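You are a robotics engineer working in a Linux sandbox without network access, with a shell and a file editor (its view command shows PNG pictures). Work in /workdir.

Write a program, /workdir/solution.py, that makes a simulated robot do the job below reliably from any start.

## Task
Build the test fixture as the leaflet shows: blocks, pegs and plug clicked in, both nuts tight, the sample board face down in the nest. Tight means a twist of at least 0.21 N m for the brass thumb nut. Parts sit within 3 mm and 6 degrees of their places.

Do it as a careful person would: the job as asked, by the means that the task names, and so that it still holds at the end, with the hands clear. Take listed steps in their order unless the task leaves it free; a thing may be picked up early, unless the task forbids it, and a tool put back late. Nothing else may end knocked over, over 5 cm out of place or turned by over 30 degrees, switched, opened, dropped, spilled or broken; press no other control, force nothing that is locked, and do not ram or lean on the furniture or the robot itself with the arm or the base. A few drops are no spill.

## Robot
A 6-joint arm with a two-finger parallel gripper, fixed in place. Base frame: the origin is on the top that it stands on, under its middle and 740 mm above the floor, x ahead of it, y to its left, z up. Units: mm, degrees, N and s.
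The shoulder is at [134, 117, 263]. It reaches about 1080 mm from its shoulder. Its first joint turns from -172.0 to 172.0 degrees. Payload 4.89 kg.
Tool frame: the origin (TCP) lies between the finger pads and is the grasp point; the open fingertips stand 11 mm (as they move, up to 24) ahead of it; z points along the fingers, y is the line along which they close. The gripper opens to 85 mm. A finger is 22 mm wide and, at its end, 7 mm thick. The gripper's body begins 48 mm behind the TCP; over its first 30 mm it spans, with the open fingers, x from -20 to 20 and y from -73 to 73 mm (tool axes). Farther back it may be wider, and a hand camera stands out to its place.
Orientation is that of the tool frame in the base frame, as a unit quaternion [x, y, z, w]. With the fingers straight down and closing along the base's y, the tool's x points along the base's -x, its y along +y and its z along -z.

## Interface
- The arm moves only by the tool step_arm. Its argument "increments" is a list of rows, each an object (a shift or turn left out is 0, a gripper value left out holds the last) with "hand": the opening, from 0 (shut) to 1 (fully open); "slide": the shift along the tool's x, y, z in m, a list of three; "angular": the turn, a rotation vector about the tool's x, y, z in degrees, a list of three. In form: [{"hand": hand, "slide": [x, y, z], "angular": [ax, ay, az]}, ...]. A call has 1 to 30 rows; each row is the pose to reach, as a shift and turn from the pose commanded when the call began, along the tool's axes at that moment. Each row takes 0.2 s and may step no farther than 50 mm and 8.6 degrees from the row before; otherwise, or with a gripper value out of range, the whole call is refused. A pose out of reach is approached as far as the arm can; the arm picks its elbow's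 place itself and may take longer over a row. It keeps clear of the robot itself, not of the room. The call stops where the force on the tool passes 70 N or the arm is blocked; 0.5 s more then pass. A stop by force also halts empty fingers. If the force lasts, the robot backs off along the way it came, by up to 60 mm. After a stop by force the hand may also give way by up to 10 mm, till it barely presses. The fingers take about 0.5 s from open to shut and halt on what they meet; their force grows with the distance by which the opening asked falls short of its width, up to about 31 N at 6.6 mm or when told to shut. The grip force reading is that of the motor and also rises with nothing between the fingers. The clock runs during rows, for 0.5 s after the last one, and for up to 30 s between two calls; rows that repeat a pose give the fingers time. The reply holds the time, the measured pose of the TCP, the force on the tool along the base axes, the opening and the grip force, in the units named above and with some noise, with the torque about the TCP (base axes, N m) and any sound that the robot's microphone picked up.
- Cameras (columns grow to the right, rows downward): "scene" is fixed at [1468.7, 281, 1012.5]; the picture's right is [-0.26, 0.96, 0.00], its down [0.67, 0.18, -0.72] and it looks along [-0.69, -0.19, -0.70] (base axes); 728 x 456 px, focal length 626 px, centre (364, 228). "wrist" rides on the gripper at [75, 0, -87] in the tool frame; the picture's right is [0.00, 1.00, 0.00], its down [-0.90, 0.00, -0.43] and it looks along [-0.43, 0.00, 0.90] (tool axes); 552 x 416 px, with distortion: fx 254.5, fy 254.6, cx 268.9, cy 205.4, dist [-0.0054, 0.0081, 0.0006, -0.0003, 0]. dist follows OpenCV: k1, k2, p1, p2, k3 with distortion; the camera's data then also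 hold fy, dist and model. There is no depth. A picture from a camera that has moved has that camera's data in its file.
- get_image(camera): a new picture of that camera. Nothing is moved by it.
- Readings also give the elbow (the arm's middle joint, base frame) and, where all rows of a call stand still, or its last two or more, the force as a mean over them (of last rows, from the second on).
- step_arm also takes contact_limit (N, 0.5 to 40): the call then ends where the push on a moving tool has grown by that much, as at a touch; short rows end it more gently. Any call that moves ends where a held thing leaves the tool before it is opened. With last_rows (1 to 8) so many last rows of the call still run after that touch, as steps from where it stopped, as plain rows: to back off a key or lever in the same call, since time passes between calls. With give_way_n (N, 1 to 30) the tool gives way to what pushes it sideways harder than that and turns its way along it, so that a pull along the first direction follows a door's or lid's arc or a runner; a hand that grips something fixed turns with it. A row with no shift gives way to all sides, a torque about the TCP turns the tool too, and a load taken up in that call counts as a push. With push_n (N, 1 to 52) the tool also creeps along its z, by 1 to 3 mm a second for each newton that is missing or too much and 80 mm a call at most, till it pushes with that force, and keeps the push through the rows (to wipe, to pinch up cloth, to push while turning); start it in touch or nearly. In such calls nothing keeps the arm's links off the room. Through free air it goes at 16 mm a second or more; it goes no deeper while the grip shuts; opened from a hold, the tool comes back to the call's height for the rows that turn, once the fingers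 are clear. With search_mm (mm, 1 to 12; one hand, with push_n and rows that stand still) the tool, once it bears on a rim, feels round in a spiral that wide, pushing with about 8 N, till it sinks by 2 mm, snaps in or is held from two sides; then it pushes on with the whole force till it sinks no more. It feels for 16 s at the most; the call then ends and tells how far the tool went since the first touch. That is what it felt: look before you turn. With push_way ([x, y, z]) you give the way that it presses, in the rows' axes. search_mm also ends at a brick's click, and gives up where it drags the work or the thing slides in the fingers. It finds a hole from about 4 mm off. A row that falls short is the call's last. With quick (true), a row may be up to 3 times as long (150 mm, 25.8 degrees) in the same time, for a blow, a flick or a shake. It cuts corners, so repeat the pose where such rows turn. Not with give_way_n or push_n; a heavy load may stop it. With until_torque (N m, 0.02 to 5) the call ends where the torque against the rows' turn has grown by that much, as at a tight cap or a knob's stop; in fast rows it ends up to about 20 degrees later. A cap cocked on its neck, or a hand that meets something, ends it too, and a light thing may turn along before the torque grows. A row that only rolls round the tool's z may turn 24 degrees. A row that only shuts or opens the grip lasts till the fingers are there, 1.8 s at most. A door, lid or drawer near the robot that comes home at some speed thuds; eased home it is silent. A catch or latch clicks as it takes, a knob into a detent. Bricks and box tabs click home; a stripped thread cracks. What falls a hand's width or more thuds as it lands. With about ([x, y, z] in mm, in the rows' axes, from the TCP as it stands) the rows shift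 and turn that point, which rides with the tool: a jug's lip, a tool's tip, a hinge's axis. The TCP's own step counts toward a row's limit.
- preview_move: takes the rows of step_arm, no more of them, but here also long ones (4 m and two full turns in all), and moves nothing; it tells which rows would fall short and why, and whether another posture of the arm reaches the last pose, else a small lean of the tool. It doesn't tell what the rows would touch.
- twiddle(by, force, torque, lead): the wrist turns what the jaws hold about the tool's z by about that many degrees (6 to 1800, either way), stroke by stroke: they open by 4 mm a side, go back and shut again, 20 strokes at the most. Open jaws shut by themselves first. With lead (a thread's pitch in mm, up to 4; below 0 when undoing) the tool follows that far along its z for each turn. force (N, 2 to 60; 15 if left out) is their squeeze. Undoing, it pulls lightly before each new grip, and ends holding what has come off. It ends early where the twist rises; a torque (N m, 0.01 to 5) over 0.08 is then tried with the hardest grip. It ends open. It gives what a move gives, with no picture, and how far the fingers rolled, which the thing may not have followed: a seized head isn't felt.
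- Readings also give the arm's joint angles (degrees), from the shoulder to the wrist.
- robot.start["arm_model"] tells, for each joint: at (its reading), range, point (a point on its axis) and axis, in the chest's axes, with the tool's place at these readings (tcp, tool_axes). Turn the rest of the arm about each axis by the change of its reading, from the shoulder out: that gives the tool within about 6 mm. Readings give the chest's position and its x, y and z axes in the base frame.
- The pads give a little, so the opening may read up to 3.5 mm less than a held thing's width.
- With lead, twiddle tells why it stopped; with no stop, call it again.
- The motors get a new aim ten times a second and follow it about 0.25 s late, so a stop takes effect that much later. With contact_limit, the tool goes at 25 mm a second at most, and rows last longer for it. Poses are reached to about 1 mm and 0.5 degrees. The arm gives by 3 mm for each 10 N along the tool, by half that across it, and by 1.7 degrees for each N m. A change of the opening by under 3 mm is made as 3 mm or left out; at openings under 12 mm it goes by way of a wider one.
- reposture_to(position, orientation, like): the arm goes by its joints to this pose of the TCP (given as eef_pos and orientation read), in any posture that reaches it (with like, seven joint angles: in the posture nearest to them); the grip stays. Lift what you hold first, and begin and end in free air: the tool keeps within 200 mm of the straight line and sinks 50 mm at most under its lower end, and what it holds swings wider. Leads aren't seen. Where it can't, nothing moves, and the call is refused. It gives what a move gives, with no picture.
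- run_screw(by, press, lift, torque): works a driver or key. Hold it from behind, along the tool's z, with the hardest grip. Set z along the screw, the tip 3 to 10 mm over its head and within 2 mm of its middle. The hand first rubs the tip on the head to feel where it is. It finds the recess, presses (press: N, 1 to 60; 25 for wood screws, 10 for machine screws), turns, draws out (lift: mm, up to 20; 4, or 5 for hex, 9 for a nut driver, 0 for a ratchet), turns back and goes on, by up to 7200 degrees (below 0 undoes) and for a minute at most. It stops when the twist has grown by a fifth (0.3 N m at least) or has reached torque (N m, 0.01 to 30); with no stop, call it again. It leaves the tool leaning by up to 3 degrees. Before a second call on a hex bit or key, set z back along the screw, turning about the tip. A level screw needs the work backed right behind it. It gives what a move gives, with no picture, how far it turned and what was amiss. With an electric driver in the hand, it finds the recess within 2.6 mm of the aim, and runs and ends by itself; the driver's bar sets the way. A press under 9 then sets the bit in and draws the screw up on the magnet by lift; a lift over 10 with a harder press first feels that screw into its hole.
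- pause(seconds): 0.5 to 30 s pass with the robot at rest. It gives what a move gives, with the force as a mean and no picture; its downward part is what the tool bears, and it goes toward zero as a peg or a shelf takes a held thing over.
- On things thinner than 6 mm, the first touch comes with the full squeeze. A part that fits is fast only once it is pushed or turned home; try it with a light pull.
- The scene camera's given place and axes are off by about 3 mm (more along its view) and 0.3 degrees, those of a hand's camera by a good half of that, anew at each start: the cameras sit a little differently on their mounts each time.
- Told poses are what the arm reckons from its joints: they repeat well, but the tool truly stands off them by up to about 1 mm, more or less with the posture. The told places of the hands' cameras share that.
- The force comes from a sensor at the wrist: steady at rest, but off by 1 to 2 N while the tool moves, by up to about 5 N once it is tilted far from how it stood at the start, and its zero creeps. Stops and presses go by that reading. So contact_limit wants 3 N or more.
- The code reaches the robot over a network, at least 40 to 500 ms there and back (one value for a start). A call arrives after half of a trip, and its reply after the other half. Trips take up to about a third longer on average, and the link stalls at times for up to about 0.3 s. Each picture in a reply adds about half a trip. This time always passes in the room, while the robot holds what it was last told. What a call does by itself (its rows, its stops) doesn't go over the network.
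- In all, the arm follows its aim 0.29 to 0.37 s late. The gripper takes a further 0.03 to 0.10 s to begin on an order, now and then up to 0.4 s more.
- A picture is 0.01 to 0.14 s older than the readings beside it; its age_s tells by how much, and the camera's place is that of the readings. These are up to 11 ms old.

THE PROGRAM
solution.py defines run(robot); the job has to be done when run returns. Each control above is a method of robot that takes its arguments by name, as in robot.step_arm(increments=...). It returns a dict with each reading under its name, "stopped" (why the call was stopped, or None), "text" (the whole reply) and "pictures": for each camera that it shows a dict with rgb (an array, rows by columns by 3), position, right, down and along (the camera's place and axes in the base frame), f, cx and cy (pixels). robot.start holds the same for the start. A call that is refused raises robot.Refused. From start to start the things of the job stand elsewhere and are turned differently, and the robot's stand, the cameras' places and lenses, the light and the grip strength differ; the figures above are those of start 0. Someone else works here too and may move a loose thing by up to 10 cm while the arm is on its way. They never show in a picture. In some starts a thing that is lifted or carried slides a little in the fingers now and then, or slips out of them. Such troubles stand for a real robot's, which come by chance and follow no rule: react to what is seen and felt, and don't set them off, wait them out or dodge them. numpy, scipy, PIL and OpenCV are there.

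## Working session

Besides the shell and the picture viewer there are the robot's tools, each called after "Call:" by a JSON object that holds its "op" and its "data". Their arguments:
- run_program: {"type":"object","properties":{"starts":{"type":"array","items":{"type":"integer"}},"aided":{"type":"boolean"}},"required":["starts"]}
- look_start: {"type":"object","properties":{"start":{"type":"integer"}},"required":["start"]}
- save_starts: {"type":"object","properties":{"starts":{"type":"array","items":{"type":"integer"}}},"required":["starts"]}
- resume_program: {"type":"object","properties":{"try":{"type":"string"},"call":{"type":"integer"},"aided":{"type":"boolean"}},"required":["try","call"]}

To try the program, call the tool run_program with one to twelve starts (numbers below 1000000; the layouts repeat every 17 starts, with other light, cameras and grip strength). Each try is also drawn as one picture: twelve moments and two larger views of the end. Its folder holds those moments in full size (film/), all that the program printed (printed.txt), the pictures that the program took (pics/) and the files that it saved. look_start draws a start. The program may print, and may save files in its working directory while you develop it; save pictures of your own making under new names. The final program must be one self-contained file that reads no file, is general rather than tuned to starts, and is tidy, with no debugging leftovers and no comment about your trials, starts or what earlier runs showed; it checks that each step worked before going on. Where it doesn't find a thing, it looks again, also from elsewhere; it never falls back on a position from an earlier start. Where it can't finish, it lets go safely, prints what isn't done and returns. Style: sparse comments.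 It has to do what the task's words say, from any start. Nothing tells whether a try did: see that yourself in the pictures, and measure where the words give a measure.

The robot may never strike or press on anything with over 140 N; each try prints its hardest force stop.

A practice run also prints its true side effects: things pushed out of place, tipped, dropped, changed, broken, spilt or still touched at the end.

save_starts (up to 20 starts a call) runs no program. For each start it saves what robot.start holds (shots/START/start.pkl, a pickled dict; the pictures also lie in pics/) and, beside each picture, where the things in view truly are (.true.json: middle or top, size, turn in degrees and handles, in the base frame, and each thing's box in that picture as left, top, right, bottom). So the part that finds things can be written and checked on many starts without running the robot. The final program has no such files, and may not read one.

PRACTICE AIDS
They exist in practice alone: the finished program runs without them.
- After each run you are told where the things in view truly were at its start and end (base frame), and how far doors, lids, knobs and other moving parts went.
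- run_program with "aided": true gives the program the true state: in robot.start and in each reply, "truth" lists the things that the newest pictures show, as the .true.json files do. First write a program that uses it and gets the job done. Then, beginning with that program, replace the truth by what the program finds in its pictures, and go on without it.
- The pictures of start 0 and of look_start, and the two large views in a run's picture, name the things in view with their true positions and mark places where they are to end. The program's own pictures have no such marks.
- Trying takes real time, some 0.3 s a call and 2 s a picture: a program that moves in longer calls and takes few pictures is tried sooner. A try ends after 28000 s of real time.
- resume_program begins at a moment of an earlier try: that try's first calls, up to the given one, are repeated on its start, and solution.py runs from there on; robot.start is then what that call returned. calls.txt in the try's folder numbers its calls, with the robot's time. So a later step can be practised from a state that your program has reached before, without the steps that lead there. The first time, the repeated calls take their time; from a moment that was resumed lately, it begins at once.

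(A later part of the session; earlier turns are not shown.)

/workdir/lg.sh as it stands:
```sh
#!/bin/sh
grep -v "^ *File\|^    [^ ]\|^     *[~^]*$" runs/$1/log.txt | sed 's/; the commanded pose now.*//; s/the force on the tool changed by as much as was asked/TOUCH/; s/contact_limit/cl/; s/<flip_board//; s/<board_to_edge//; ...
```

```bash
cd /workdir && ./lg.sh 034_start122 230 | sed -n '135,215p'
```

```text
76 PIC 015_click_in_yellow HELD yellow off(tool) [-0.29  0.21 -0.2 ] tilt 0/0 yaw 45.0/45
77 t189 settle<click_in 3 {'cl': 10} [446.0,63.2,72.6] F [0.2,0.2,0.0] tq [-0.02,0.03,0.04] o 43.9 g 33.1 
78 t194 push<click_in 3 {'push_n': 30,'search_mm': 3} [445.8,63.2,57.8] F [0.4,-0.4,0.6] tq [0.1,0.04,0.02] o 43.9 g 33.9 the tool went since the first touch: [-0.1,0.3,-7.4]; heard: snap; stopped in row 3: it sank and bears again
79 t195 so<let_go<click_in 1  [445.8,63.2,57.7] F [0.2,-0.2,0.2] tq [0.01,0.03,0.03] o 50.0 g 0.1 
80 t197 back_off<let_go<click_in 6  [446.3,63.5,127.4] F [0.1,-0.1,-0.3] tq [-0.02,0.02,0.02] o 50.0 g 0.0 
      plan blue 98 w44 cost 1.5 lean 0->0 goal tilt 0  0.2s
81 t201 travel<fetch<click_in 15  [311.2,-264.4,108.3] F [0.0,0.4,0.0] tq [-0.07,0.01,0.03] o 56.2 g 0.0 
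82 PIC 016_fetch_ 
      fit fit_flat<confirm<fetch<click_in [-0.19  0.36  0.03] 1.00
      climb confirm<fetch<click_in blue q2.19 [ 0.1 -0.  -0.   0.   0.  -0.2]
83 t203 take<fetch 2  [310.9,-263.9,70.2] F [-0.2,0.2,0.3] tq [-0.04,-0.02,0.03] o 56.2 g 0.0 
84 t205 settle<take<fetch 4 {'cl': 8} [311.2,-264.2,38.6] F [0.0,0.0,0.1] tq [-0.02,0.02,0.03] o 56.2 g 0.1 
85 t206 settle<take<fetch 2  [311.1,-264.2,37.7] F [0.4,0.2,0.3] tq [-0.03,0.06,0.04] o 56.2 g 0.1 
86 t209 grasp<take<fetch<click_in 3  [311.1,-264.2,37.8] F [0.2,0.2,0.3] tq [-0.04,0.04,0.04] o 43.9 g 32.2 
87 t211 fetch<click_in 9  [311.2,-263.9,108.1] F [0.0,0.1,-0.6] tq [-0.02,0.01,0.02] o 43.9 g 32.4 
88 t216 travel<carry<click_in 20  [456.5,75.0,87.5] F [-0.1,0.0,-0.1] tq [-0.01,0.0,0.03] o 43.9 g 32.3 
89 PIC 017_click_in_blue HELD blue off(tool) [ 0.46  0.43 -0.3 ] tilt 0/0 yaw 45.0/45
90 t218 settle<click_in 3 {'cl': 10} [456.1,74.9,71.8] F [0.3,0.2,0.4] tq [-0.05,0.04,0.04] o 43.9 g 32.2 
91 t219 settle<click_in 2  [457.8,74.3,72.9] F [0.1,0.1,-0.3] tq [-0.03,0.01,0.03] o 43.9 g 32.4 
92 t224 push<click_in 3 {'push_n': 30,'search_mm': 3} [457.5,75.0,56.8] F [0.2,-0.2,2.0] tq [-0.01,-0.04,0.02] o 43.9 g 32.0 the tool went since the first touch: [-0.2,0.4,-7.9]; heard: snap; stopped in row 3: it sank and bears ag
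93 t225 so<let_go<click_in 1  [457.5,75.1,56.8] F [-0.1,-0.3,0.4] tq [0.05,-0.01,0.03] o 50.0 g 0.1 
94 t227 back_off<let_go<click_in 6  [457.8,75.1,126.6] F [0.4,-0.3,-0.3] tq [0.03,0.07,0.02] o 50.0 g 0.1 
      plan coupler 98 w32 cost 0.0 lean 0->0 goal tilt 0  0.5s
95 t232 travel<fetch<click_in 16  [337.1,-237.8,109.6] F [0.7,0.2,-0.4] tq [-0.02,0.09,0.02] o 43.9 g 0.1 
96 PIC 018_fetch_ 
      fit fit_flat<confirm<fetch<click_in [-0.88 -1.32 -0.09] 0.98
      climb confirm<fetch<click_in coupler q2.17 [ 1.3 -0.1  0.   0.   0.   0.4]
97 t234 take<fetch 2  [335.7,-238.8,71.1] F [0.3,0.1,0.4] tq [-0.02,0.05,0.03] o 43.9 g 0.1 
98 t236 settle<take<fetch 4 {'cl': 8} [335.6,-239.2,39.7] F [0.0,-0.5,0.5] tq [0.06,-0.01,0.03] o 43.9 g 0.1 
99 t239 grasp<take<fetch<click_in 3  [335.6,-239.2,39.8] F [0.3,-0.5,0.7] tq [0.06,0.03,0.03] o 32.0 g 32.1 
100 t241 fetch<click_in 9  [335.6,-239.2,109.9] F [0.2,-0.1,-0.8] tq [0.01,0.03,0.02] o 32.0 g 32.1 
101 t245 travel<carry<click_in 15  [479.0,84.5,89.7] F [0.1,-0.2,-0.1] tq [0.02,0.03,0.04] o 32.0 g 32.7 
102 PIC 019_click_in_coupler HELD coupler off(tool) [-1.67  0.26  0.39] tilt 0/0 yaw 45.0/45
103 t247 settle<click_in 3 {'cl': 10} [478.8,84.1,74.5] F [0.1,-0.1,0.3] tq [0.02,0.01,0.03] o 32.0 g 32.7 
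104 t252 push<click_in 3 {'push_n': 30,'search_mm': 3} [477.6,83.0,59.6] F [0.1,-0.2,1.1] tq [0.0,-0.03,0.04] o 32.0 g 32.2 the tool went since the first touch: [-0.4,-0.1,-7.2]; heard: snap; stopped in row 3: it sank and bears ag
105 t253 so<let_go<click_in 1  [477.6,83.0,59.5] F [0.0,-0.5,0.5] tq [0.06,-0.01,0.04] o 38.2 g 0.1 
106 t255 back_off<let_go<click_in 6  [477.7,83.0,129.6] F [-0.1,-0.1,-0.3] tq [0.01,-0.03,0.03] o 38.2 g 0.0 
      plan spring 1 84 w16 cost 0.0 lean 0->0 goal tilt 0  0.3s
107 t259 travel<fetch<thread_on 11  [713.0,164.7,110.1] F [0.0,-0.3,-0.1] tq [0.01,-0.01,0.02] o 28.1 g 0.0 
108 PIC 020_fetch_ 
      fit fit_flat<confirm<fetch<thread_on [ 2.34 -0.28 -0.06] 0.99
      climb confirm<fetch<thread_on spring q2.55 [-0.3  0.   0.   0.   0.   0.1]
109 t260 take<fetch 2  [714.8,164.9,72.4] F [0.0,-0.3,0.2] tq [0.05,0.0,0.04] o 24.8 g 0.1 
110 t262 settle<take<fetch 4 {'cl': 8} [714.8,164.6,40.6] F [0.3,0.1,0.4] tq [-0.01,0.04,0.03] o 24.8 g 0.0 
111 t264 settle<take<fetch 2  [715.2,163.4,40.8] F [0.0,-0.1,0.3] tq [0.0,-0.01,0.04] o 24.8 g 0.0 
112 t266 grasp<take<fetch<thread_on 3  [715.1,163.4,40.9] F [0.0,-0.1,0.3] tq [0.0,-0.01,0.02] o 15.8 g 34.0 
113 t268 fetch<thread_on 9  [714.9,163.5,111.1] F [-0.2,0.1,-0.7] tq [-0.02,-0.04,0.02] o 15.8 g 33.9 
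114 t273 travel<carry<lower<thread_on 16  [431.5,-22.9,138.0] F [0.4,0.3,-0.4] tq [-0.04,0.05,0.04] o 15.8 g 33.7 
115 PIC 021_lower_spring1 HELD spring 1 off(tool) [0.03 1.07 0.09] tilt 0/0 yaw 45.0/45
116 t274 lower<thread_on 4 {'cl': 6} [431.8,-23.0,123.4] F [0.3,0.0,0.5] tq [0.0,0.05,0.03] o 15.8 g 34.1 
117 t275 settle<lower<thread_on 2  [431.8,-23.0,123.4] F [0.1,-0.1,0.5] tq [0.0,0.01,0.04] o 15.8 g 34.2 
118 t276 settle<lower<thread_on 2  [431.5,-22.0,123.3] F [0.3,-0.1,0.2] tq [0.0,0.03,0.04] o 15.8 g 33.5 
119 t280 lower<thread_on 15 {'cl': 6} [431.6,-22.1,66.7] F [0.1,0.1,0.9] tq [-0.01,0.04,0.04] o 15.8 g 34.2 stopped in row 15: TOUCH
120 t282 so<let_go<lower<thread_on 1  [431.5,-22.1,66.7] F [0.1,0.0,0.2] tq [-0.01,0.01,0.05] o 24.1 g 0.0 
121 t284 back_off<let_go<lower<thread_on 6  [431.4,-21.8,136.8] F [0.0,0.0,-0.6] tq [-0.02,0.0,0.03] o 24.1 g 0.1 
122 PIC 022_lower_ 
      climb confirm<lower<thread_on spring q1.36 [-0.5  0.1  0.   0.   0.  -2.9]
      plan spring 2 84 w16 cost 0.0 lean 0->0 goal tilt 0  0.3s
123 t288 travel<fetch<thread_on 16  [733.6,200.2,112.5] F [-0.1,-0.2,-0.3] tq [0.04,0.0,0.04] o 28.1 g 0.1 
124 PIC 023_fetch_ 
      fit fit_flat<confirm<fetch<thread_on [-0.65 -1.48  0.04] 0.93
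      climb confirm<fetch<thread_on spring q2.44 [ 1.8 -0.1  0.   0.   0.   0.5]
125 t291 take<fetch 2  [733.7,200.3,74.6] F [0.1,-0.2,0.1] tq [0.02,0.02,0.03] o 24.8 g 0.0 
126 t293 settle<take<fetch 4 {'cl': 8} [733.9,200.3,43.0] F [0.1,0.3,0.4] tq [-0.05,0.01,0.04] o 24.8 g 0.0 
127 t294 settle<take<fetch 2  [735.3,198.9,40.7] F [0.2,0.0,0.4] tq [-0.01,0.03,0.03] o 24.8 g 0.3 
128 t296 grasp<take<fetch<thread_on 3  [735.3,198.9,40.7] F [0.0,0.1,0.6] tq [-0.02,-0.01,0.03] o 15.8 g 33.9 
129 t299 fetch<thread_on 9  [735.0,199.0,110.9] F [0.0,-0.2,-1.1] tq [0.03,0.0,0.01] o 15.8 g 33.5 
130 t303 travel<carry<lower<thread_on 16  [360.9,49.7,138.6] F [0.8,0.4,-0.2] tq [-0.06,0.11,0.03] o 15.8 g 33.3 
131 PIC 024_lower_spring2 HELD spring 2 off(tool) [ 0.19  0.74 -0.1 ] tilt 0/0 yaw 45.0/45
132 t304 lower<thread_on 3 {'cl': 6} [361.0,49.8,123.9] F [0.2,0.2,0.0] tq [-0.02,0.03,0.05] o 15.8 g 33.7 
133 t305 settle<lower<thread_on 2  [361.0,49.8,123.8] F [0.0,0.2,0.0] tq [-0.03,0.0,0.04] o 15.8 g 34.2 
134 t306 settle<lower<thread_on 2  [361.4,48.8,123.8] F [0.2,0.5,-0.2] tq [-0.07,0.03,0.05] o 15.8 g 33.9 
135 t308 lower<thread_on 16 {'cl': 6} [361.6,48.9,104.9] F [0.2,0.0,-0.5] tq [0.0,0.03,0.03] o 15.8 g 33.6 stopped in row 7: TOUCH
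136 t318 push<lower<thread_on 3 {'push_n': 6,'search_mm': 2} [361.4,49.8,59.1] F [1.3,-0.5,-0.5] tq [0.08,0.16,0.04] o 15.8 g 33.3 the tool went since the first touch: [-0.7,0.8,-7.1]; stops so far: 1,the hardest at 70 N; stopped 
TROUBLE Trouble ('the hand ran into something',) push<lower<thread_on
137 t323 travel<carry<set_down<put_aside 15  [480.0,-101.6,61.1] F [0.0,0.3,-0.1] tq [-0.05,0.01,0.05] o 15.8 g 34.3 stops so far: 1,the hardest at 70 N
138 PIC 025_set_down_spring2 HELD spring 2 off(tool) [ 0.45  0.82 -8.6 ] tilt 0/0 yaw 15.0/15
139 t325 set_down<put_aside 4 {'cl': 6} [480.1,-101.6,41.3] F [-0.1,0.2,0.1] tq [-0.03,-0.01,0.03] o 15.8 g 33.4 stops so far: 1,the hardest at 70 N
140 t327 set_down<put_aside 9 {'cl': 4} [480.0,-101.4,24.1] F [0.4,0.4,0.7] tq [-0.09,0.03,0.04] o 15.8 g 34.1 stops so far: 1,the hardest at 70 N; stopped in row 9: TOUCH
141 t328 so<let_go<set_down<put_aside 1  [480.0,-101.4,24.1] F [0.4,0.5,0.1] tq [-0.08,0.06,0.03] o 25.9 g 0.1 stops so far: 1,the hardest at 70 N
142 t330 back_off<let_go<set_down<put_aside 6  [479.4,-101.2,94.4] F [0.5,-0.2,-0.8] tq [0.03,0.09,0.03] o 25.9 g 0.0 stops so far: 1,the hardest at 70 N
```

```bash
cd /workdir && grep -n "^136 \|^135 " runs/034_start122/log.txt | cut -c1-900; sed -n '134,139p' runs/034_start122/calls.txt | cut -c1-400; grep -h "push<lower" runs/0[23]*/log.txt | cut -c1-330 | head -40
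```

```text
207:135 t308 lower<thread_on 16 {'contact_limit': 6} [361.6, 48.9, 104.9] F [0.2, 0.0, -0.5] tq [0.0, 0.03, 0.03] o 15.8 g 33.6 stopped in row 7: the force on the tool changed by as much as was asked; the commanded pose now lies on the row's line, as far along as the tool got
208:136 t318 push<lower<thread_on 3 {'push_n': 6, 'search_mm': 2} [361.4, 49.8, 59.1] F [1.3, -0.5, -0.5] tq [0.08, 0.16, 0.04] o 15.8 g 33.3 the tool went since the first touch: [-0.7, 0.8, -7.1]; stops so far: 1, the hardest at 70 N; stopped in row 3: the force on the tool passed its limit at 70 N (the readings are from after the stop); the commanded pose is now the measured one
134 306.4 s step_arm
135 308.4 s step_arm
136 318.3 s step_arm
137 322.9 s step_arm
138 323.0 s get_image
139 324.6 s step_arm
130 t322 push<lower<thread_on 3 {'push_n': 6, 'search_mm': 2} [358.5, 48.1, 66.4] F [0.2, -0.2, -0.5] tq [0.03, 0.06, 0.01] o 16.0 g 30.6 the tool went since the first touch: [-1.4, -0.3, -39.0]; stopped in row 3: it sank and bears again, or is held from two sides; the commanded pose is now the measured one
161 t392 push<lower<thread_on 3 {'push_n': 6, 'search_mm': 2} [472.1, 161.7, 67.4] F [0.7, 0.5, -0.7] tq [-0.07, 0.1, 0.01] o 16.0 g 30.9 the tool went since the first touch: [-0.2, -0.3, -31.2]; stopped in row 3: it sank and bears again, or is held from two sides; the commanded pose is now the measured one
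130 t263 push<lower<thread_on 3 {'push_n': 6, 'search_mm': 2} [430.7, -21.6, 66.7] F [1.5, -0.2, 1.1] tq [0.05, -0.03, -0.03] o 16.0 g 41.9 the tool went since the first touch: [-1.4, -0.1, 0.1]; stopped in row 3: it sank and bears again, or is held from two sides; the commanded pose is now the measured one
147 t297 push<lower<thread_on 3 {'push_n': 6, 'search_mm': 2} [360.2, 49.4, 61.9] F [3.2, -0.4, 2.1] tq [-0.02, -0.01, -0.02] o 16.0 g 41.9 the tool went since the first touch: [-1.0, 0.6, -42.3]
180 t359 push<lower<thread_on 3 {'push_n': 6, 'search_mm': 2} [473.1, 161.9, 67.2] F [0.7, -0.2, 1.2] tq [0.12, 0.04, -0.03] o 16.0 g 42.1 the tool went since the first touch: [-1.2, -0.6, 0.0]; stopped in row 3: it sank and bears again, or is held from two sides; the commanded pose is now the measured one
153 t380 push<lower<thread_on 3 {'push_n': 6, 'search_mm': 2} [470.5, 160.4, 65.9] F [-0.2, -1.1, 0.4] tq [0.17, -0.01, 0.03] o 14.8 g 28.4 the tool went since the first touch: [-2.7, -1.8, -47.7]; stopped in row 3: it sank and bears again, or is held from two sides; the commanded pose is now the measured one
169 t415 push<lower<thread_on 3 {'push_n': 8, 'search_mm': 2} [416.6, 37.0, 99.8] F [0.7, -1.1, -3.4] tq [0.01, 0.03, 0.01] o 12.8 g 30.8 the tool went since the first touch: [-0.1, 1.6, -0.1]; stopped in row 3: it sank and bears again, or is held from two sides; the commanded pose is now the measured one
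171 t422 push<lower<thread_on 3 {'push_n': 8, 'search_mm': 3} [417.0, 35.3, 99.8] F [0.8, 1.0, -3.3] tq [-0.08, 0.08, -0.02] o 12.8 g 30.9 the tool went since the first touch: [0.3, -1.4, -0.1]; stopped in row 3: it sank and bears again, or is held from two sides; the commanded pose is now the measured one
173 t428 push<lower<thread_on 3 {'push_n': 8, 'search_mm': 5} [416.5, 36.9, 99.5] F [1.3, -1.4, -4.0] tq [0.0, 0.1, 0.09] o 13.2 g 30.7 the tool went since the first touch: [-0.6, 1.4, 0.0]; stopped in row 3: it sank and bears again, or is held from two sides; the commanded pose is now the measured one
180 t444 push<lower<thread_on 3 {'push_n': 8, 'search_mm': 2} [416.4, 37.0, 99.6] F [1.1, -1.1, -3.6] tq [-0.01, 0.18, -0.04] o 12.8 g 31.2 the tool went since the first touch: [0.0, 1.4, 0.0]; stopped in row 3: it sank and bears again, or is held from two sides; the commanded pose is now the measured one
182 t451 push<lower<thread_on 3 {'push_n': 8, 'search_mm': 3} [417.0, 35.5, 99.4] F [0.9, 0.7, -4.0] tq [-0.06, 0.09, -0.06] o 12.8 g 30.9 the tool went since the first touch: [0.2, -1.4, -0.1]; stopped in row 3: it sank and bears again, or is held from two sides; the commanded pose is now the measured one
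184 t458 push<lower<thread_on 3 {'push_n': 8, 'search_mm': 5} [416.6, 37.1, 99.1] F [1.3, -1.5, -3.9] tq [0.07, 0.0, 0.02] o 12.8 g 30.5 the tool went since the first touch: [-0.5, 1.4, 0.0]; stopped in row 3: it sank and bears again, or is held from two sides; the commanded pose is now the measured one
422 t932 push<lower<board_into_nest 3 {'push_n': 5, 'push_way': [-0.07913963352612835, 5.600823321027376e-05, 0.9968635389402242], 'search_mm': 2} [321.2, -481.5, 88.1] F [-4.8, -3.8, 4.2] tq [0.11, -0.09, 0.13] o 55.9 g 31.8 the tool went since the first touch: [0.7, -0.1, -0.5]
336 t796 push<lower<thread_on 3 {'push_n': 6, 'search_mm': 2} [474.4, 161.5, 67.2] F [-0.3, 1.6, 0.6] tq [-0.04, -0.02, -0.01] o 15.0 g 41.9 the tool went since the first touch: [-0.4, -1.2, 0.0]; stopped in row 3: it sank and bears again, or is held from two sides; the commanded pose is now the measured one
400 t897 push<lower<lay_in_nest 3 {'push_n': 5, 'push_way': [-0.08318847802352308, 0.002165574372568861, 0.9965314783847856], 'search_mm': 2} [448.7, 66.3, 90.4] F [0.4, -0.2, 0.1] tq [0.04, 0.03, 0.03] o 56.0 g 29.6 the tool went since the first touch: [-0.7, -0.1, -12.1]; stopped in row 3: it sank and bears again, or is held f
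449 t1083 push<lower<lay_in_nest 3 {'push_n': 5, 'push_way': [-0.0890440095327797, -0.004317976856685009, 0.9960183328845867], 'search_mm': 2} [448.7, 66.6, 90.7] F [0.1, 1.0, 1.7] tq [-0.16, 0.01, 0.02] o 56.2 g 41.4 the tool went since the first touch: [-0.7, 0.0, -9.2]; stopped in row 3: it sank and bears again, or is held fr
641 t1599 push<lower<lay_in_nest 3 {'push_n': 5, 'push_way': [0.08793799156959088, 0.0019850381749655054, 0.996123972837794], 'search_mm': 2} [452.3, 70.9, 89.8] F [-1.4, -0.7, 5.4] tq [0.18, -0.17, -0.03] o 56.4 g 39.8 the tool went since the first touch: [-0.3, 1.1, -0.7]
419 t870 push<lower<lay_in_nest 3 {'push_n': 5, 'push_way': [-0.09327986963719825, 0.00565332543255747, 0.9956238776927865], 'search_mm': 2} [320.4, -483.0, 88.4] F [-4.2, 0.2, 5.3] tq [0.13, -0.01, -0.15] o 56.1 g 25.8 the tool went since the first touch: [0.4, -0.5, -0.6]
371 t901 push<lower<lay_in_nest 3 {'push_n': 5, 'push_way': [-0.09084706696784955, -0.0053660713035231546, 0.9958503982537257], 'search_mm': 2} [448.8, 67.5, 90.1] F [1.1, -2.3, -0.7] tq [0.05, 0.07, 0.05] o 56.0 g 29.4 the tool went since the first touch: [-1.3, 1.0, -0.9]; stopped in row 3: it sank and bears again, or is held 
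365 t976 push<lower<lay_in_nest 3 {'push_n': 5, 'push_way': [-0.08240883675002725, 0.0005042253887487733, 0.9965984795203454], 'search_mm': 2} [449.4, 67.9, 90.2] F [0.2, -0.5, 3.1] tq [0.0, 0.04, 0.0] o 56.1 g 41.6 the tool went since the first touch: [-0.4, 0.1, -0.4]
449 t990 push<lower<lay_in_nest 3 {'push_n': 5, 'push_way': [0.08237780385837301, -0.0004278639392673138, 0.9966010808562875], 'search_mm': 2} [449.3, 68.6, 90.1] F [-0.6, -3.2, 6.2] tq [-0.21, 0.07, -0.18] o 56.1 g 24.3 the tool went since the first touch: [0.2, 1.1, -0.8]
424 t948 push<lower<lay_in_nest 3 {'push_n': 5, 'push_way': [-0.08424917219371165, -0.0002600962356071705, 0.9964446845332772], 'search_mm': 2} [448.4, 65.3, 91.0] F [-1.8, 4.7, 5.7] tq [-0.09, -0.09, 0.03] o 56.1 g 23.2 the tool went since the first touch: [-0.1, -2.0, -0.5]
114 t298 push<lower<thread_on 3 {'push_n': 6, 'search_mm': 2} [430.3, -21.8, 67.2] F [0.6, 0.0, 1.1] tq [0.04, -0.11, 0.01] o 16.0 g 38.9 the tool went since the first touch: [-1.5, 0.3, 0.0]; stopped in row 3: it sank and bears again, or is held from two sides; the commanded pose is now the measured one
365 t882 push<lower<lay_in_nest 3 {'push_n': 5, 'push_way': [0.08314081757303185, -0.0022732021060607767, 0.996535216139135], 'search_mm': 2} [448.2, 66.1, 90.5] F [-0.2, -2.0, 3.1] tq [-0.05, -0.04, 0.01] o 56.0 g 36.4 the tool went since the first touch: [-1.2, 0.3, -0.6]
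501 t1221 push<lower<lay_in_nest 3 {'push_n': 5, 'push_way': [0.0868179832824758, -0.0007416239966337064, 0.9962239144753612], 'search_mm': 2} [448.9, 68.2, 90.2] F [-4.8, -4.6, 2.8] tq [0.08, -0.06, 0.12] o 56.0 g 22.3 the tool went since the first touch: [-1.0, 1.0, -0.8]
133 t327 push<lower<thread_on 3 {'push_n': 6, 'search_mm': 2} [269.2, -559.7, 67.0] F [0.5, 0.1, 1.0] tq [-0.01, 0.03, -0.01] o 16.0 g 34.7 the tool went since the first touch: [0.2, 1.5, 0.0]; stopped in row 3: it sank and bears again, or is held from two sides; the commanded pose is now the measured one
362 t917 push<lower<lay_in_nest 3 {'push_n': 5, 'push_way': [0.09277944647285821, -0.004744289965247173, 0.9956753818513921], 'search_mm': 2} [449.6, 66.4, 90.0] F [0.4, -1.6, 5.3] tq [0.17, -0.21, -0.06] o 56.0 g 34.8 the tool went since the first touch: [-0.8, -0.1, -0.7]
460 t1036 push<lower<lay_in_nest 3 {'push_n': 5, 'push_way': [-0.08617941780500044, -0.0014737848274151977, 0.9962785433326732], 'search_mm': 2} [320.3, -482.8, 90.3] F [0.4, 1.4, 0.6] tq [-0.24, 0.04, -0.02] o 56.0 g 20.8 the tool went since the first touch: [-0.6, -0.4, -14.0]; stopped in row 3: it sank and bears again, or is 
118 t310 push<lower<thread_on 3 {'push_n': 6, 'search_mm': 2} [432.4, -19.9, 67.2] F [-0.6, -0.8, 0.4] tq [0.03, -0.03, 0.01] o 16.0 g 30.9 the tool went since the first touch: [1.0, 1.0, 0.0]; stopped in row 3: it sank and bears again, or is held from two sides; the commanded pose is now the measured one
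436 t1012 push<lower<lay_in_nest 3 {'push_n': 5, 'push_way': [-0.08763097020002722, 0.002473325702576582, 0.9961499363658922], 'search_mm': 2} [449.2, 66.5, 90.7] F [0.0, -0.5, 1.8] tq [0.0, 0.0, -0.03] o 56.1 g 23.7 the tool went since the first touch: [-0.6, 0.3, -12.8]; stopped in row 3: it sank and bears again, or is held fr
420 t1101 push<lower<lay_in_nest 3 {'push_n': 5, 'push_way': [-0.07793516701178538, 0.00011398415620228822, 0.9969584227792339], 'search_mm': 2} [449.1, 67.2, 90.5] F [-1.5, -1.4, 5.3] tq [-0.25, -0.29, 0.01] o 56.0 g 28.4 the tool went since the first touch: [0.0, -0.5, -1.0]
429 t1057 push<lower<lay_in_nest 3 {'push_n': 5, 'push_way': [-0.09494197801450974, -0.000687608750620898, 0.9954825704174325], 'search_mm': 2} [449.0, 67.4, 91.2] F [1.1, -0.7, 0.7] tq [0.02, 0.14, 0.02] o 56.0 g 35.8 the tool went since the first touch: [-1.3, -0.1, -14.4]; stopped in row 3: it sank and bears again, or is held
392 t933 push<lower<lay_in_nest 3 {'push_n': 5, 'push_way': [-0.0868504074051105, 0.0008222121307297284, 0.9962210250244562], 'search_mm': 2} [448.0, 66.1, 90.5] F [0.9, 0.7, 0.6] tq [-0.02, 0.04, -0.01] o 56.1 g 32.0 the tool went since the first touch: [-1.2, -0.8, -0.3]; stopped in row 3: it sank and bears again, or is held f
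186 t420 push<lower<thread_on 3 {'push_n': 8, 'search_mm': 2} [418.3, 36.0, 96.9] F [1.2, -2.2, -3.3] tq [0.03, 0.05, 0.11] o 13.3 g 26.5 the tool went since the first touch: [-0.3, 1.5, -0.1]; stopped in row 3: it sank and bears again, or is held from two sides; the commanded pose is now the measured one
433 t946 push<lower<lay_in_nest 3 {'push_n': 5, 'push_way': [0.08235975938767763, -0.00016786906213154054, 0.9966026499330525], 'search_mm': 2} [449.6, 66.7, 91.0] F [0.3, -1.2, 0.5] tq [0.13, 0.03, 0.02] o 55.9 g 26.4 the tool went since the first touch: [-0.5, 0.0, -8.8]; stopped in row 3: it sank and bears again, or is held f
431 t984 push<lower<lay_in_nest 3 {'push_n': 5, 'push_way': [0.0819266320017349, 0.00569043209907388, 0.9966221179320566], 'search_mm': 2} [448.7, 68.1, 89.5] F [0.5, -1.0, -0.4] tq [0.06, 0.0, 0.01] o 56.0 g 22.0 the tool went since the first touch: [-1.0, 1.2, -0.9]; stopped in row 3: it sank and bears again, or is held from t
185 t510 push<lower<thread_on 3 {'push_n': 8, 'push_way': [-0.3394814611095832, 0.004160312023401766, 0.940603545265895], 'search_mm': 2} [411.7, 41.7, 98.0] F [1.2, -1.6, -1.8] tq [0.23, 0.19, -0.04] o 12.8 g 26.8 the tool went since the first touch: [2.0, -1.0, -25.4]; stopped in row 3: it sank and bears again, or is held from
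107 t287 push<lower<thread_on 3 {'push_n': 6, 'push_way': [-0.14280854061474973, 0.0036783320625276422, 0.989743497377337], 'search_mm': 2} [367.3, -557.2, 68.2] F [0.4, 0.7, 0.5] tq [-0.13, 0.01, -0.02] o 16.0 g 21.4 the tool went since the first touch: [-0.2, -0.7, -31.2]; stopped in row 3: it sank and bears again, or is held 
158 t397 push<lower<thread_on 3 {'push_n': 6, 'search_mm': 2} [269.5, -397.9, 66.7] F [0.5, -0.5, -0.8] tq [-0.1, -0.04, -0.01] o 16.0 g 22.1 the tool went since the first touch: [-0.3, 1.3, -0.1]; stopped in row 3: it sank and bears again, or is held from two sides; the commanded pose is now the measured one
414 t1130 push<lower<lay_in_nest 3 {'push_n': 5, 'push_way': [0.08164702727903937, 0.0013426417827721686, 0.9966604036729557], 'search_mm': 2} [445.7, 66.3, 103.4] F [-2.5, -0.3, 1.3] tq [-0.07, -0.21, 0.01] o 56.1 g 34.1 the tool went since the first touch: [-3.0, -1.3, -7.2]; stopped in row 3: it sank and bears again, or is he
```

```bash
cd /workdir && ./lg.sh 033_start22 230 | grep -n -B16 -A22 "plate was not gripped" | cut -c1-220; ./lg.sh 033_start25 230 | grep -n -B8 -A8 "no free way" | cut -c1-220
```

```text
219-146 t372 back_off<let_go<lower<thread_on 6  [474.0,162.9,136.9] F [0.0,-0.2,-0.6] tq [0.02,-0.01,-0.02] o 24.0 g 0.1 
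220-147 PIC 027_lower_ 
221-      climb confirm<lower<thread_on spring q1.59 [-0.6 -0.1  0.   0.   0.   6. ]
222-      plan plate 10 w14 cost 20.0 lean 20->20 goal tilt 0 tucked 0.3s
223-148 t378 travel<turn_wrist_over<travel<fetch 21  [351.4,375.6,484.3] F [-0.5,-0.7,-2.5] tq [0.22,0.21,-0.25] o 26.8 g 0.1 
224-149 reposture [3.8,5.1,0.0,99.9,15.1,-23.7,-20.4] 26.8 None
225-150 t387 travel<fetch<thread_on 27  [607.5,339.7,104.4] F [1.2,-0.5,0.4] tq [0.07,0.17,0.0] o 26.8 g 0.1 
226-151 PIC 028_fetch_ 
227-      fit fit_flat<confirm<fetch<thread_on [-0.22  0.36 -0.07] 0.81
228-      climb confirm<fetch<thread_on plate q2.22 [ 0.1 -0.1  0.   0.   0.   0.2]
229-152 t392 take<fetch 2  [619.5,336.4,68.1] F [0.7,-1.5,0.7] tq [0.2,0.11,0.05] o 24.0 g 0.0 
230-153 t394 settle<take<fetch 4 {'cl': 8} [630.2,332.9,39.1] F [1.1,-0.5,1.1] tq [0.24,0.1,0.07] o 24.0 g 0.2 
231-154 t396 settle<take<fetch 2  [630.2,333.2,38.2] F [0.6,-1.8,0.1] tq [0.28,0.08,0.09] o 24.0 g 0.6 
232-155 t397 settle<take<fetch 2  [631.1,333.4,39.3] F [1.0,-1.8,0.0] tq [0.21,0.12,0.06] o 24.0 g 0.0 
233-156 t400 grasp<take<fetch<thread_on 3  [631.1,333.7,39.3] F [0.2,-1.8,-0.2] tq [0.28,-0.04,0.12] o 18.8 g 26.6 
234-157 t401 so<take<fetch<thread_on 1  [631.1,333.8,39.3] F [0.6,-1.8,0.4] tq [0.22,0.08,0.06] o 29.2 g 0.1 
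235:TROUBLE Lost ('the plate was not gripped',) take<fetch<thread_on
236-158 t403 back_off<recover 6  [614.7,338.3,86.2] F [1.2,-1.5,-0.3] tq [0.17,0.14,0.01] o 29.2 g 0.1 
237-159 t409 travel<turn_wrist_over<travel<look<look_round 22  [380.4,534.7,485.2] F [0.3,-1.6,-1.6] tq [0.13,0.03,-0.11] o 0.0 g 20.3 
238-160 reposture [24.4,4.9,0.0,100.1,15.1,24.0,20.4] 0.0 None
239-161 t418 travel<look<look_round<locate 28  [576.9,396.6,180.1] F [-0.4,1.3,-1.0] tq [-0.14,0.04,0.04] o 0.0 g 20.1 
240-162 t421 travel<look<look_round<locate 7  [664.1,370.9,129.2] F [-0.3,0.0,-0.9] tq [-0.01,0.03,-0.03] o 0.0 g 20.2 
241-163 PIC 029_look_ 
242-164 t427 travel<look<look_round<locate 22  [640.4,377.2,129.6] F [0.7,-1.8,0.8] tq [0.17,0.12,0.1] o 0.0 g 21.1 
243-165 PIC 030_look_ 
244-166 t433 travel<look<look_round<locate 22  [657.9,394.7,129.4] F [0.9,-1.1,-0.5] tq [0.15,0.13,-0.07] o 0.0 g 19.9 
245-167 PIC 031_look_ 
246-      match spots<locate [650.69 375.75] 70 0.85
247-POSE plate 3 q2.32 [653. 376.  16.] tilt 0 err [-0.2 -0.   0. ] true tilt 0 32s
248-      fit fit_flat<identify<locate [ 0.13  0.13 -0.  ] 0.83
249-      plan plate 10 w14 cost 20.0 lean 20->20 goal tilt 0 tucked 0.2s
250-168 t469 travel<turn_wrist_over<travel<fetch 27  [169.2,463.9,484.4] F [-0.1,-0.5,-2.9] tq [0.2,0.4,-0.2] o 26.0 g 0.1 
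251-169 reposture [28.4,5.1,0.0,100.0,15.5,-23.7,68.7] 26.0 None
252-170 t477 travel<fetch<thread_on 22  [607.6,335.2,107.3] F [0.9,-0.9,0.8] tq [0.11,0.16,0.0] o 26.0 g 0.1 
253-171 PIC 032_fetch_ 
254-      fit fit_flat<confirm<fetch<thread_on [-0.05 -0.02 -0.03] 0.86
255-      climb confirm<fetch<thread_on plate q2.33 [ 0.1 -0.3  0.   0.   0.   0. ]
256-172 t479 take<fetch 2  [619.9,331.1,71.1] F [0.6,-1.3,0.4] tq [0.15,0.08,0.03] o 22.8 g 0.0 
257-173 t482 settle<take<fetch 4 {'cl': 8} [630.1,327.7,41.6] F [1.4,-1.1,2.5] tq [0.2,0.21,0.04] o 23.2 g 0.3 
128-70 PIC 015_fetch_ 
129-      fit fit_flat<confirm<fetch<thread_on [-0.48 -0.54 -0.39] 0.83
130-      climb confirm<fetch<thread_on spring q2.49 [ 0.1 -0.1  0.   0.   0.   0.1]
131-71 t192 take<fetch 2  [416.5,-304.7,74.4] F [0.7,0.6,-0.2] tq [-0.1,0.12,-0.03] o 25.3 g 0.2 
132-72 t194 settle<take<fetch 4 {'cl': 8} [419.9,-306.3,42.9] F [0.4,0.7,-0.3] tq [-0.11,0.08,-0.03] o 25.3 g 0.0 
133-73 t195 settle<take<fetch 2  [420.8,-306.8,42.6] F [0.6,0.6,-0.4] tq [-0.1,0.09,-0.03] o 25.3 g 0.1 
134-74 t197 grasp<take<fetch<thread_on 3  [421.0,-306.7,42.7] F [0.1,1.2,-0.2] tq [-0.18,0.04,-0.05] o 15.4 g 18.9 
135-75 t200 fetch<thread_on 9  [421.1,-307.0,112.4] F [0.3,0.5,-1.6] tq [-0.1,0.02,-0.04] o 15.4 g 18.8 
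136:TROUBLE Trouble ('no free way',) travel<carry<lower<thread_on
137-76 t203 travel<carry<set_down<put_aside 9  [457.5,-459.7,64.6] F [-0.1,0.5,-0.6] tq [-0.11,0.0,-0.03] o 15.4 g 18.7 
138-77 PIC 016_set_down_spring1 HELD spring 1 off(tool) [ 1.25 -1.27  0.04] tilt 1/0 yaw 90.0/90
139-78 t204 set_down<put_aside 4 {'cl': 6} [457.4,-459.5,44.3] F [0.1,0.2,-0.6] tq [-0.05,0.0,-0.02] o 15.4 g 19.2 
140-79 t206 set_down<put_aside 9 {'cl': 4} [457.4,-459.5,34.7] F [-0.1,-0.2,0.4] tq [-0.04,0.01,-0.01] o 15.4 g 18.8 stopped in row 7: TOUCH
141-80 t208 so<let_go<set_down<put_aside 1  [457.3,-459.5,34.6] F [0.0,0.1,-0.1] tq [-0.03,0.01,0.0] o 25.6 g 0.1 
142-81 t210 back_off<let_go<set_down<put_aside 6  [450.1,-454.7,104.0] F [0.5,0.8,-0.4] tq [-0.13,0.07,-0.05] o 25.6 g 0.0 
143-82 t214 travel<turn_wrist_over<travel<look<look_round 19  [604.5,-307.7,485.1] F [5.8,1.4,-2.8] tq [-0.01,-0.34,-0.25] o 0.0 g 17.8 
144-83 reposture [-63.9,4.8,0.0,100.1,15.2,23.8,-16.7] 0.0 None
```

```bash
cd /workdir && rm -rf src_bak35 && cp -r src src_bak35 && cat ed.py && grep -l Traceback runs/02[5-9]*/log.txt runs/03*/log.txt | head; grep -h -i "refused" runs/02[5-9]*/printed.txt runs/03*/printed.txt | sort | uniq -c | head; sed -n 1,88p src/z_dev.py
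```

```text
def sub(p,a,b,n=1):
    p='/workdir/src/'+p
    s=open(p).read(); assert a in s,(p,a); open(p,'w').write(s.replace(a,b) if n==0 else s.replace(a,b,n))
def cut(p,a,b,new):
    p='/workdir/src/'+p
    s=open(p).read(); i=s.index(a); j=s.index(b,i) if b else len(s); open(p,'w').write(s[:i]+new+s[j:])
runs/025_start0/log.txt


# ======================= development hooks
import pickle, sys, inspect, traceback, time as _time
np.set_printoptions(suppress=True, precision=2, linewidth=200)
_TRUE = {'red': 'red probe block', 'yellow': 'yellow probe block', 'blue': 'blue probe block', 'coupler': 'coil coupler', 'plate': 'nest plate',
         'board': 'sample board', 'spring': 'green spring', 'peg': 'white guide peg', 'nut': 'brass thumb nut', 'plug': 'plug', 'leaflet': 'leaflet'}
_log = open('log.txt', 'w')
def log(*a):
    print(*a, file=_log); _log.flush()
def _where():
    return '<'.join(f.function for f in inspect.stack()[2:9] if f.function not in ('run', '_run', 'wrapped', 'build', 'call', 'follow', 'line', 'attempt', '_new_fetch', '_new_carry', '_new_plan', '_move_fetch', '_new_tighten', '<module>', '<listcomp>', '_run_code', '_run_module_as_main', 'run_path', '_run_module_code'))
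class _Spy:
    truth = []
    def __init__(self, robot):
        self.robot, self.start, self.Refused, self.n, self.job = robot, robot.start, robot.Refused, 0, None
        self.k = 0
    def step_arm(self, **k):
        r = self.robot.step_arm(**k); self.k += 1
        extra = '; '.join(l for l in r['text'].split('\n') if not l.startswith(('chest', 'elbow', 'joint', 'eef', 'orient', 'wrist_f', 'torque', 'opening', 'grip_f', 'time', 'mean f')))
        log('%d t%.0f' % (self.k, r['time']), _where()[:48], len(k['increments']), {a: b for a, b in k.items() if a != 'increments'} or '', r['eef_pos'], 'F', r['wrist_force'], 'tq', r['torque'], 'o', r['opening'], 'g', r['grip_force'], extra)
        return r
    def reposture_to(self, **k):
        r = self.robot.reposture_to(**k); self.k += 1; log(self.k, 'reposture', r['joint angles'], r['opening'], r['stopped']); return r
    def pause(self, **k):
        self.k += 1
        return self.robot.pause(**k)
    def get_image(self, camera):
        r = self.robot.get_image(camera=camera); self.n += 1; self.k += 1
        j = self.job; w = _where()
        name = '%03d_%s_%s' % (self.n, w.split('<')[1 if '<' in w else 0], (j.held or '').replace(' ', ''))
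        d = dict(r); d.update(tool=j.arm.pose, opening=j.arm.opening, at=dict(j.at), held=j.held, in_hand=getattr(j, 'in_hand', None), lens=j.lens_error, tint=j.tint, in_tray=dict(j.in_tray))
        pickle.dump(d, open(name + '.pkl', 'wb')); cv2.imwrite(name + '.png', r['pictures'][camera]['rgb'][..., ::-1])
        s = ''; _Spy.truth = r.get('truth', []) + _Spy.truth[:40] * (w.count('look_round') > 0)
        if j.held and 'truth' in r and camera == 'wrist':
            kind = kind_of(j.held); P = j.arm.pose @ j.in_hand
            pts = part_points(kind); mid = apply(P, (pts.min(0) + pts.max(0)) / 2)
            T = [t for t in r['truth'] if _TRUE[kind] in t['name']]
            if T:
                t = min(T, key=lambda t: norm(t['centre'] - mid))
                s = 'HELD %s off(tool) %s tilt %s/%.0f yaw %s/%.0f' % (j.held, j.arm.pose[:3, :3].T @ (t['centre'] - mid), t['tilt'], np.degrees(np.arccos(np.clip(P[2, 2], -1, 1))), t['yaw'], yaw_of(P))
        log('%d PIC' % self.k, name, s)
        return r
_run = run
_init = Bench.__init__
def _new_init(self, robot):
    robot.job = self; self.held = None; _init(self, robot)
Bench.__init__ = _new_init
_fit = fit
def fit(*a, **k):
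    x, q = _fit(*a, **k); log('      fit', _where()[:50], x, '%.2f' % q); return x, q
_match = match
def match(*a, **k):
    p, q = _match(*a, **k); log('      match', _where()[:50], p[:2, 3], '%.0f %.2f' % (yaw_of(p), q)); return p, q
_climb = climb
def climb(views, kind, poses, *a):
    r = _climb(views, kind, poses, *a)
    if len(views) == 1: log('      climb', _where()[:40], kind, 'q%.2f' % r[2][0], between(poses[0], r[0][0]).round(1))
    return r
_near = pose_near
def pose_near(views, kind, point, *a):
    t0 = _time.time(); P, q = _near(views, kind, point, *a); m = apply(P, middle_of(kind))
    T = [t for t in _Spy.truth if _TRUE[kind] in t['name']]; t = min(T, key=lambda t: norm(t['centre'] - m)) if T else None
    log('POSE', kind, len(views), 'q%.2f' % q, m.round(), 'tilt %.0f' % slant(P, np.eye(4)), t and 'err %s true tilt %s' % ((m - t['centre']).round(1), t['tilt']), '%.0fs' % (_time.time() - t0))
    return P, q
_plan = Hand.plan
def _new_plan(self, name, grips, goals):
    t0 = _time.time(); g, goal, tk = _plan(self, name, grips, goals); dn = lambda p: np.degrees(np.arccos(np.clip(-(p @ g.tool)[2, 2], -1, 1)))
    log('      plan', name, len(grips), 'w%.0f cost %.1f lean %.0f->%.0f' % (g.width, g.cost, dn(self.at[name]), dn(goal)), 'goal tilt %.0f' % slant(goal, np.eye(4)), 'tucked' * tk, '%.1fs' % (_time.time() - t0))
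    return g, goal, tk
Hand.plan = _new_plan
DROP = 0.0
_fetch = Hand.fetch
def _new_fetch(self, name, grips, goals):
    goal = _fetch(self, name, grips, goals)
    if not hasattr(self, 'rng'): self.rng = np.random.default_rng(int(abs(self.robot.start['pictures']['scene']['position'][0] * 1000))); self.dropped = set()
    if name not in self.dropped and self.rng.random() < (DROP.get(kind_of(name), 0) if isinstance(DROP, dict) else DROP):
        self.dropped.add(name); log('FORCED DROP', name)
        self.arm.line(raised(self.arm.aim, -self.rng.uniform(15, 35)) @ nudge([*self.rng.uniform(-3, 3, 2), 0, *self.rng.uniform(-7, 7, 3)]), rest=1)
        self.arm.set_opening(self.arm.opening + 5); raise Lost('forced')
    return goal
Hand.fetch = _new_fetch
MOVE = 0.0
_fetch2 = Hand.fetch
def _move_fetch(self, name, grips, goals):
    if not hasattr(self, 'rng2'): self.rng2 = np.random.default_rng(int(abs(self.robot.start['pictures']['scene']['position'][1] * 1000))); self.moved = set()
    thing = self.in_tray.get(name, name)
    if name not in self.moved and self.rng2.random() < MOVE * (3 if thing in ('plate', 'board') else 1) and thing in OUTLINES and self.at[thing][2, 3] < 25:
```

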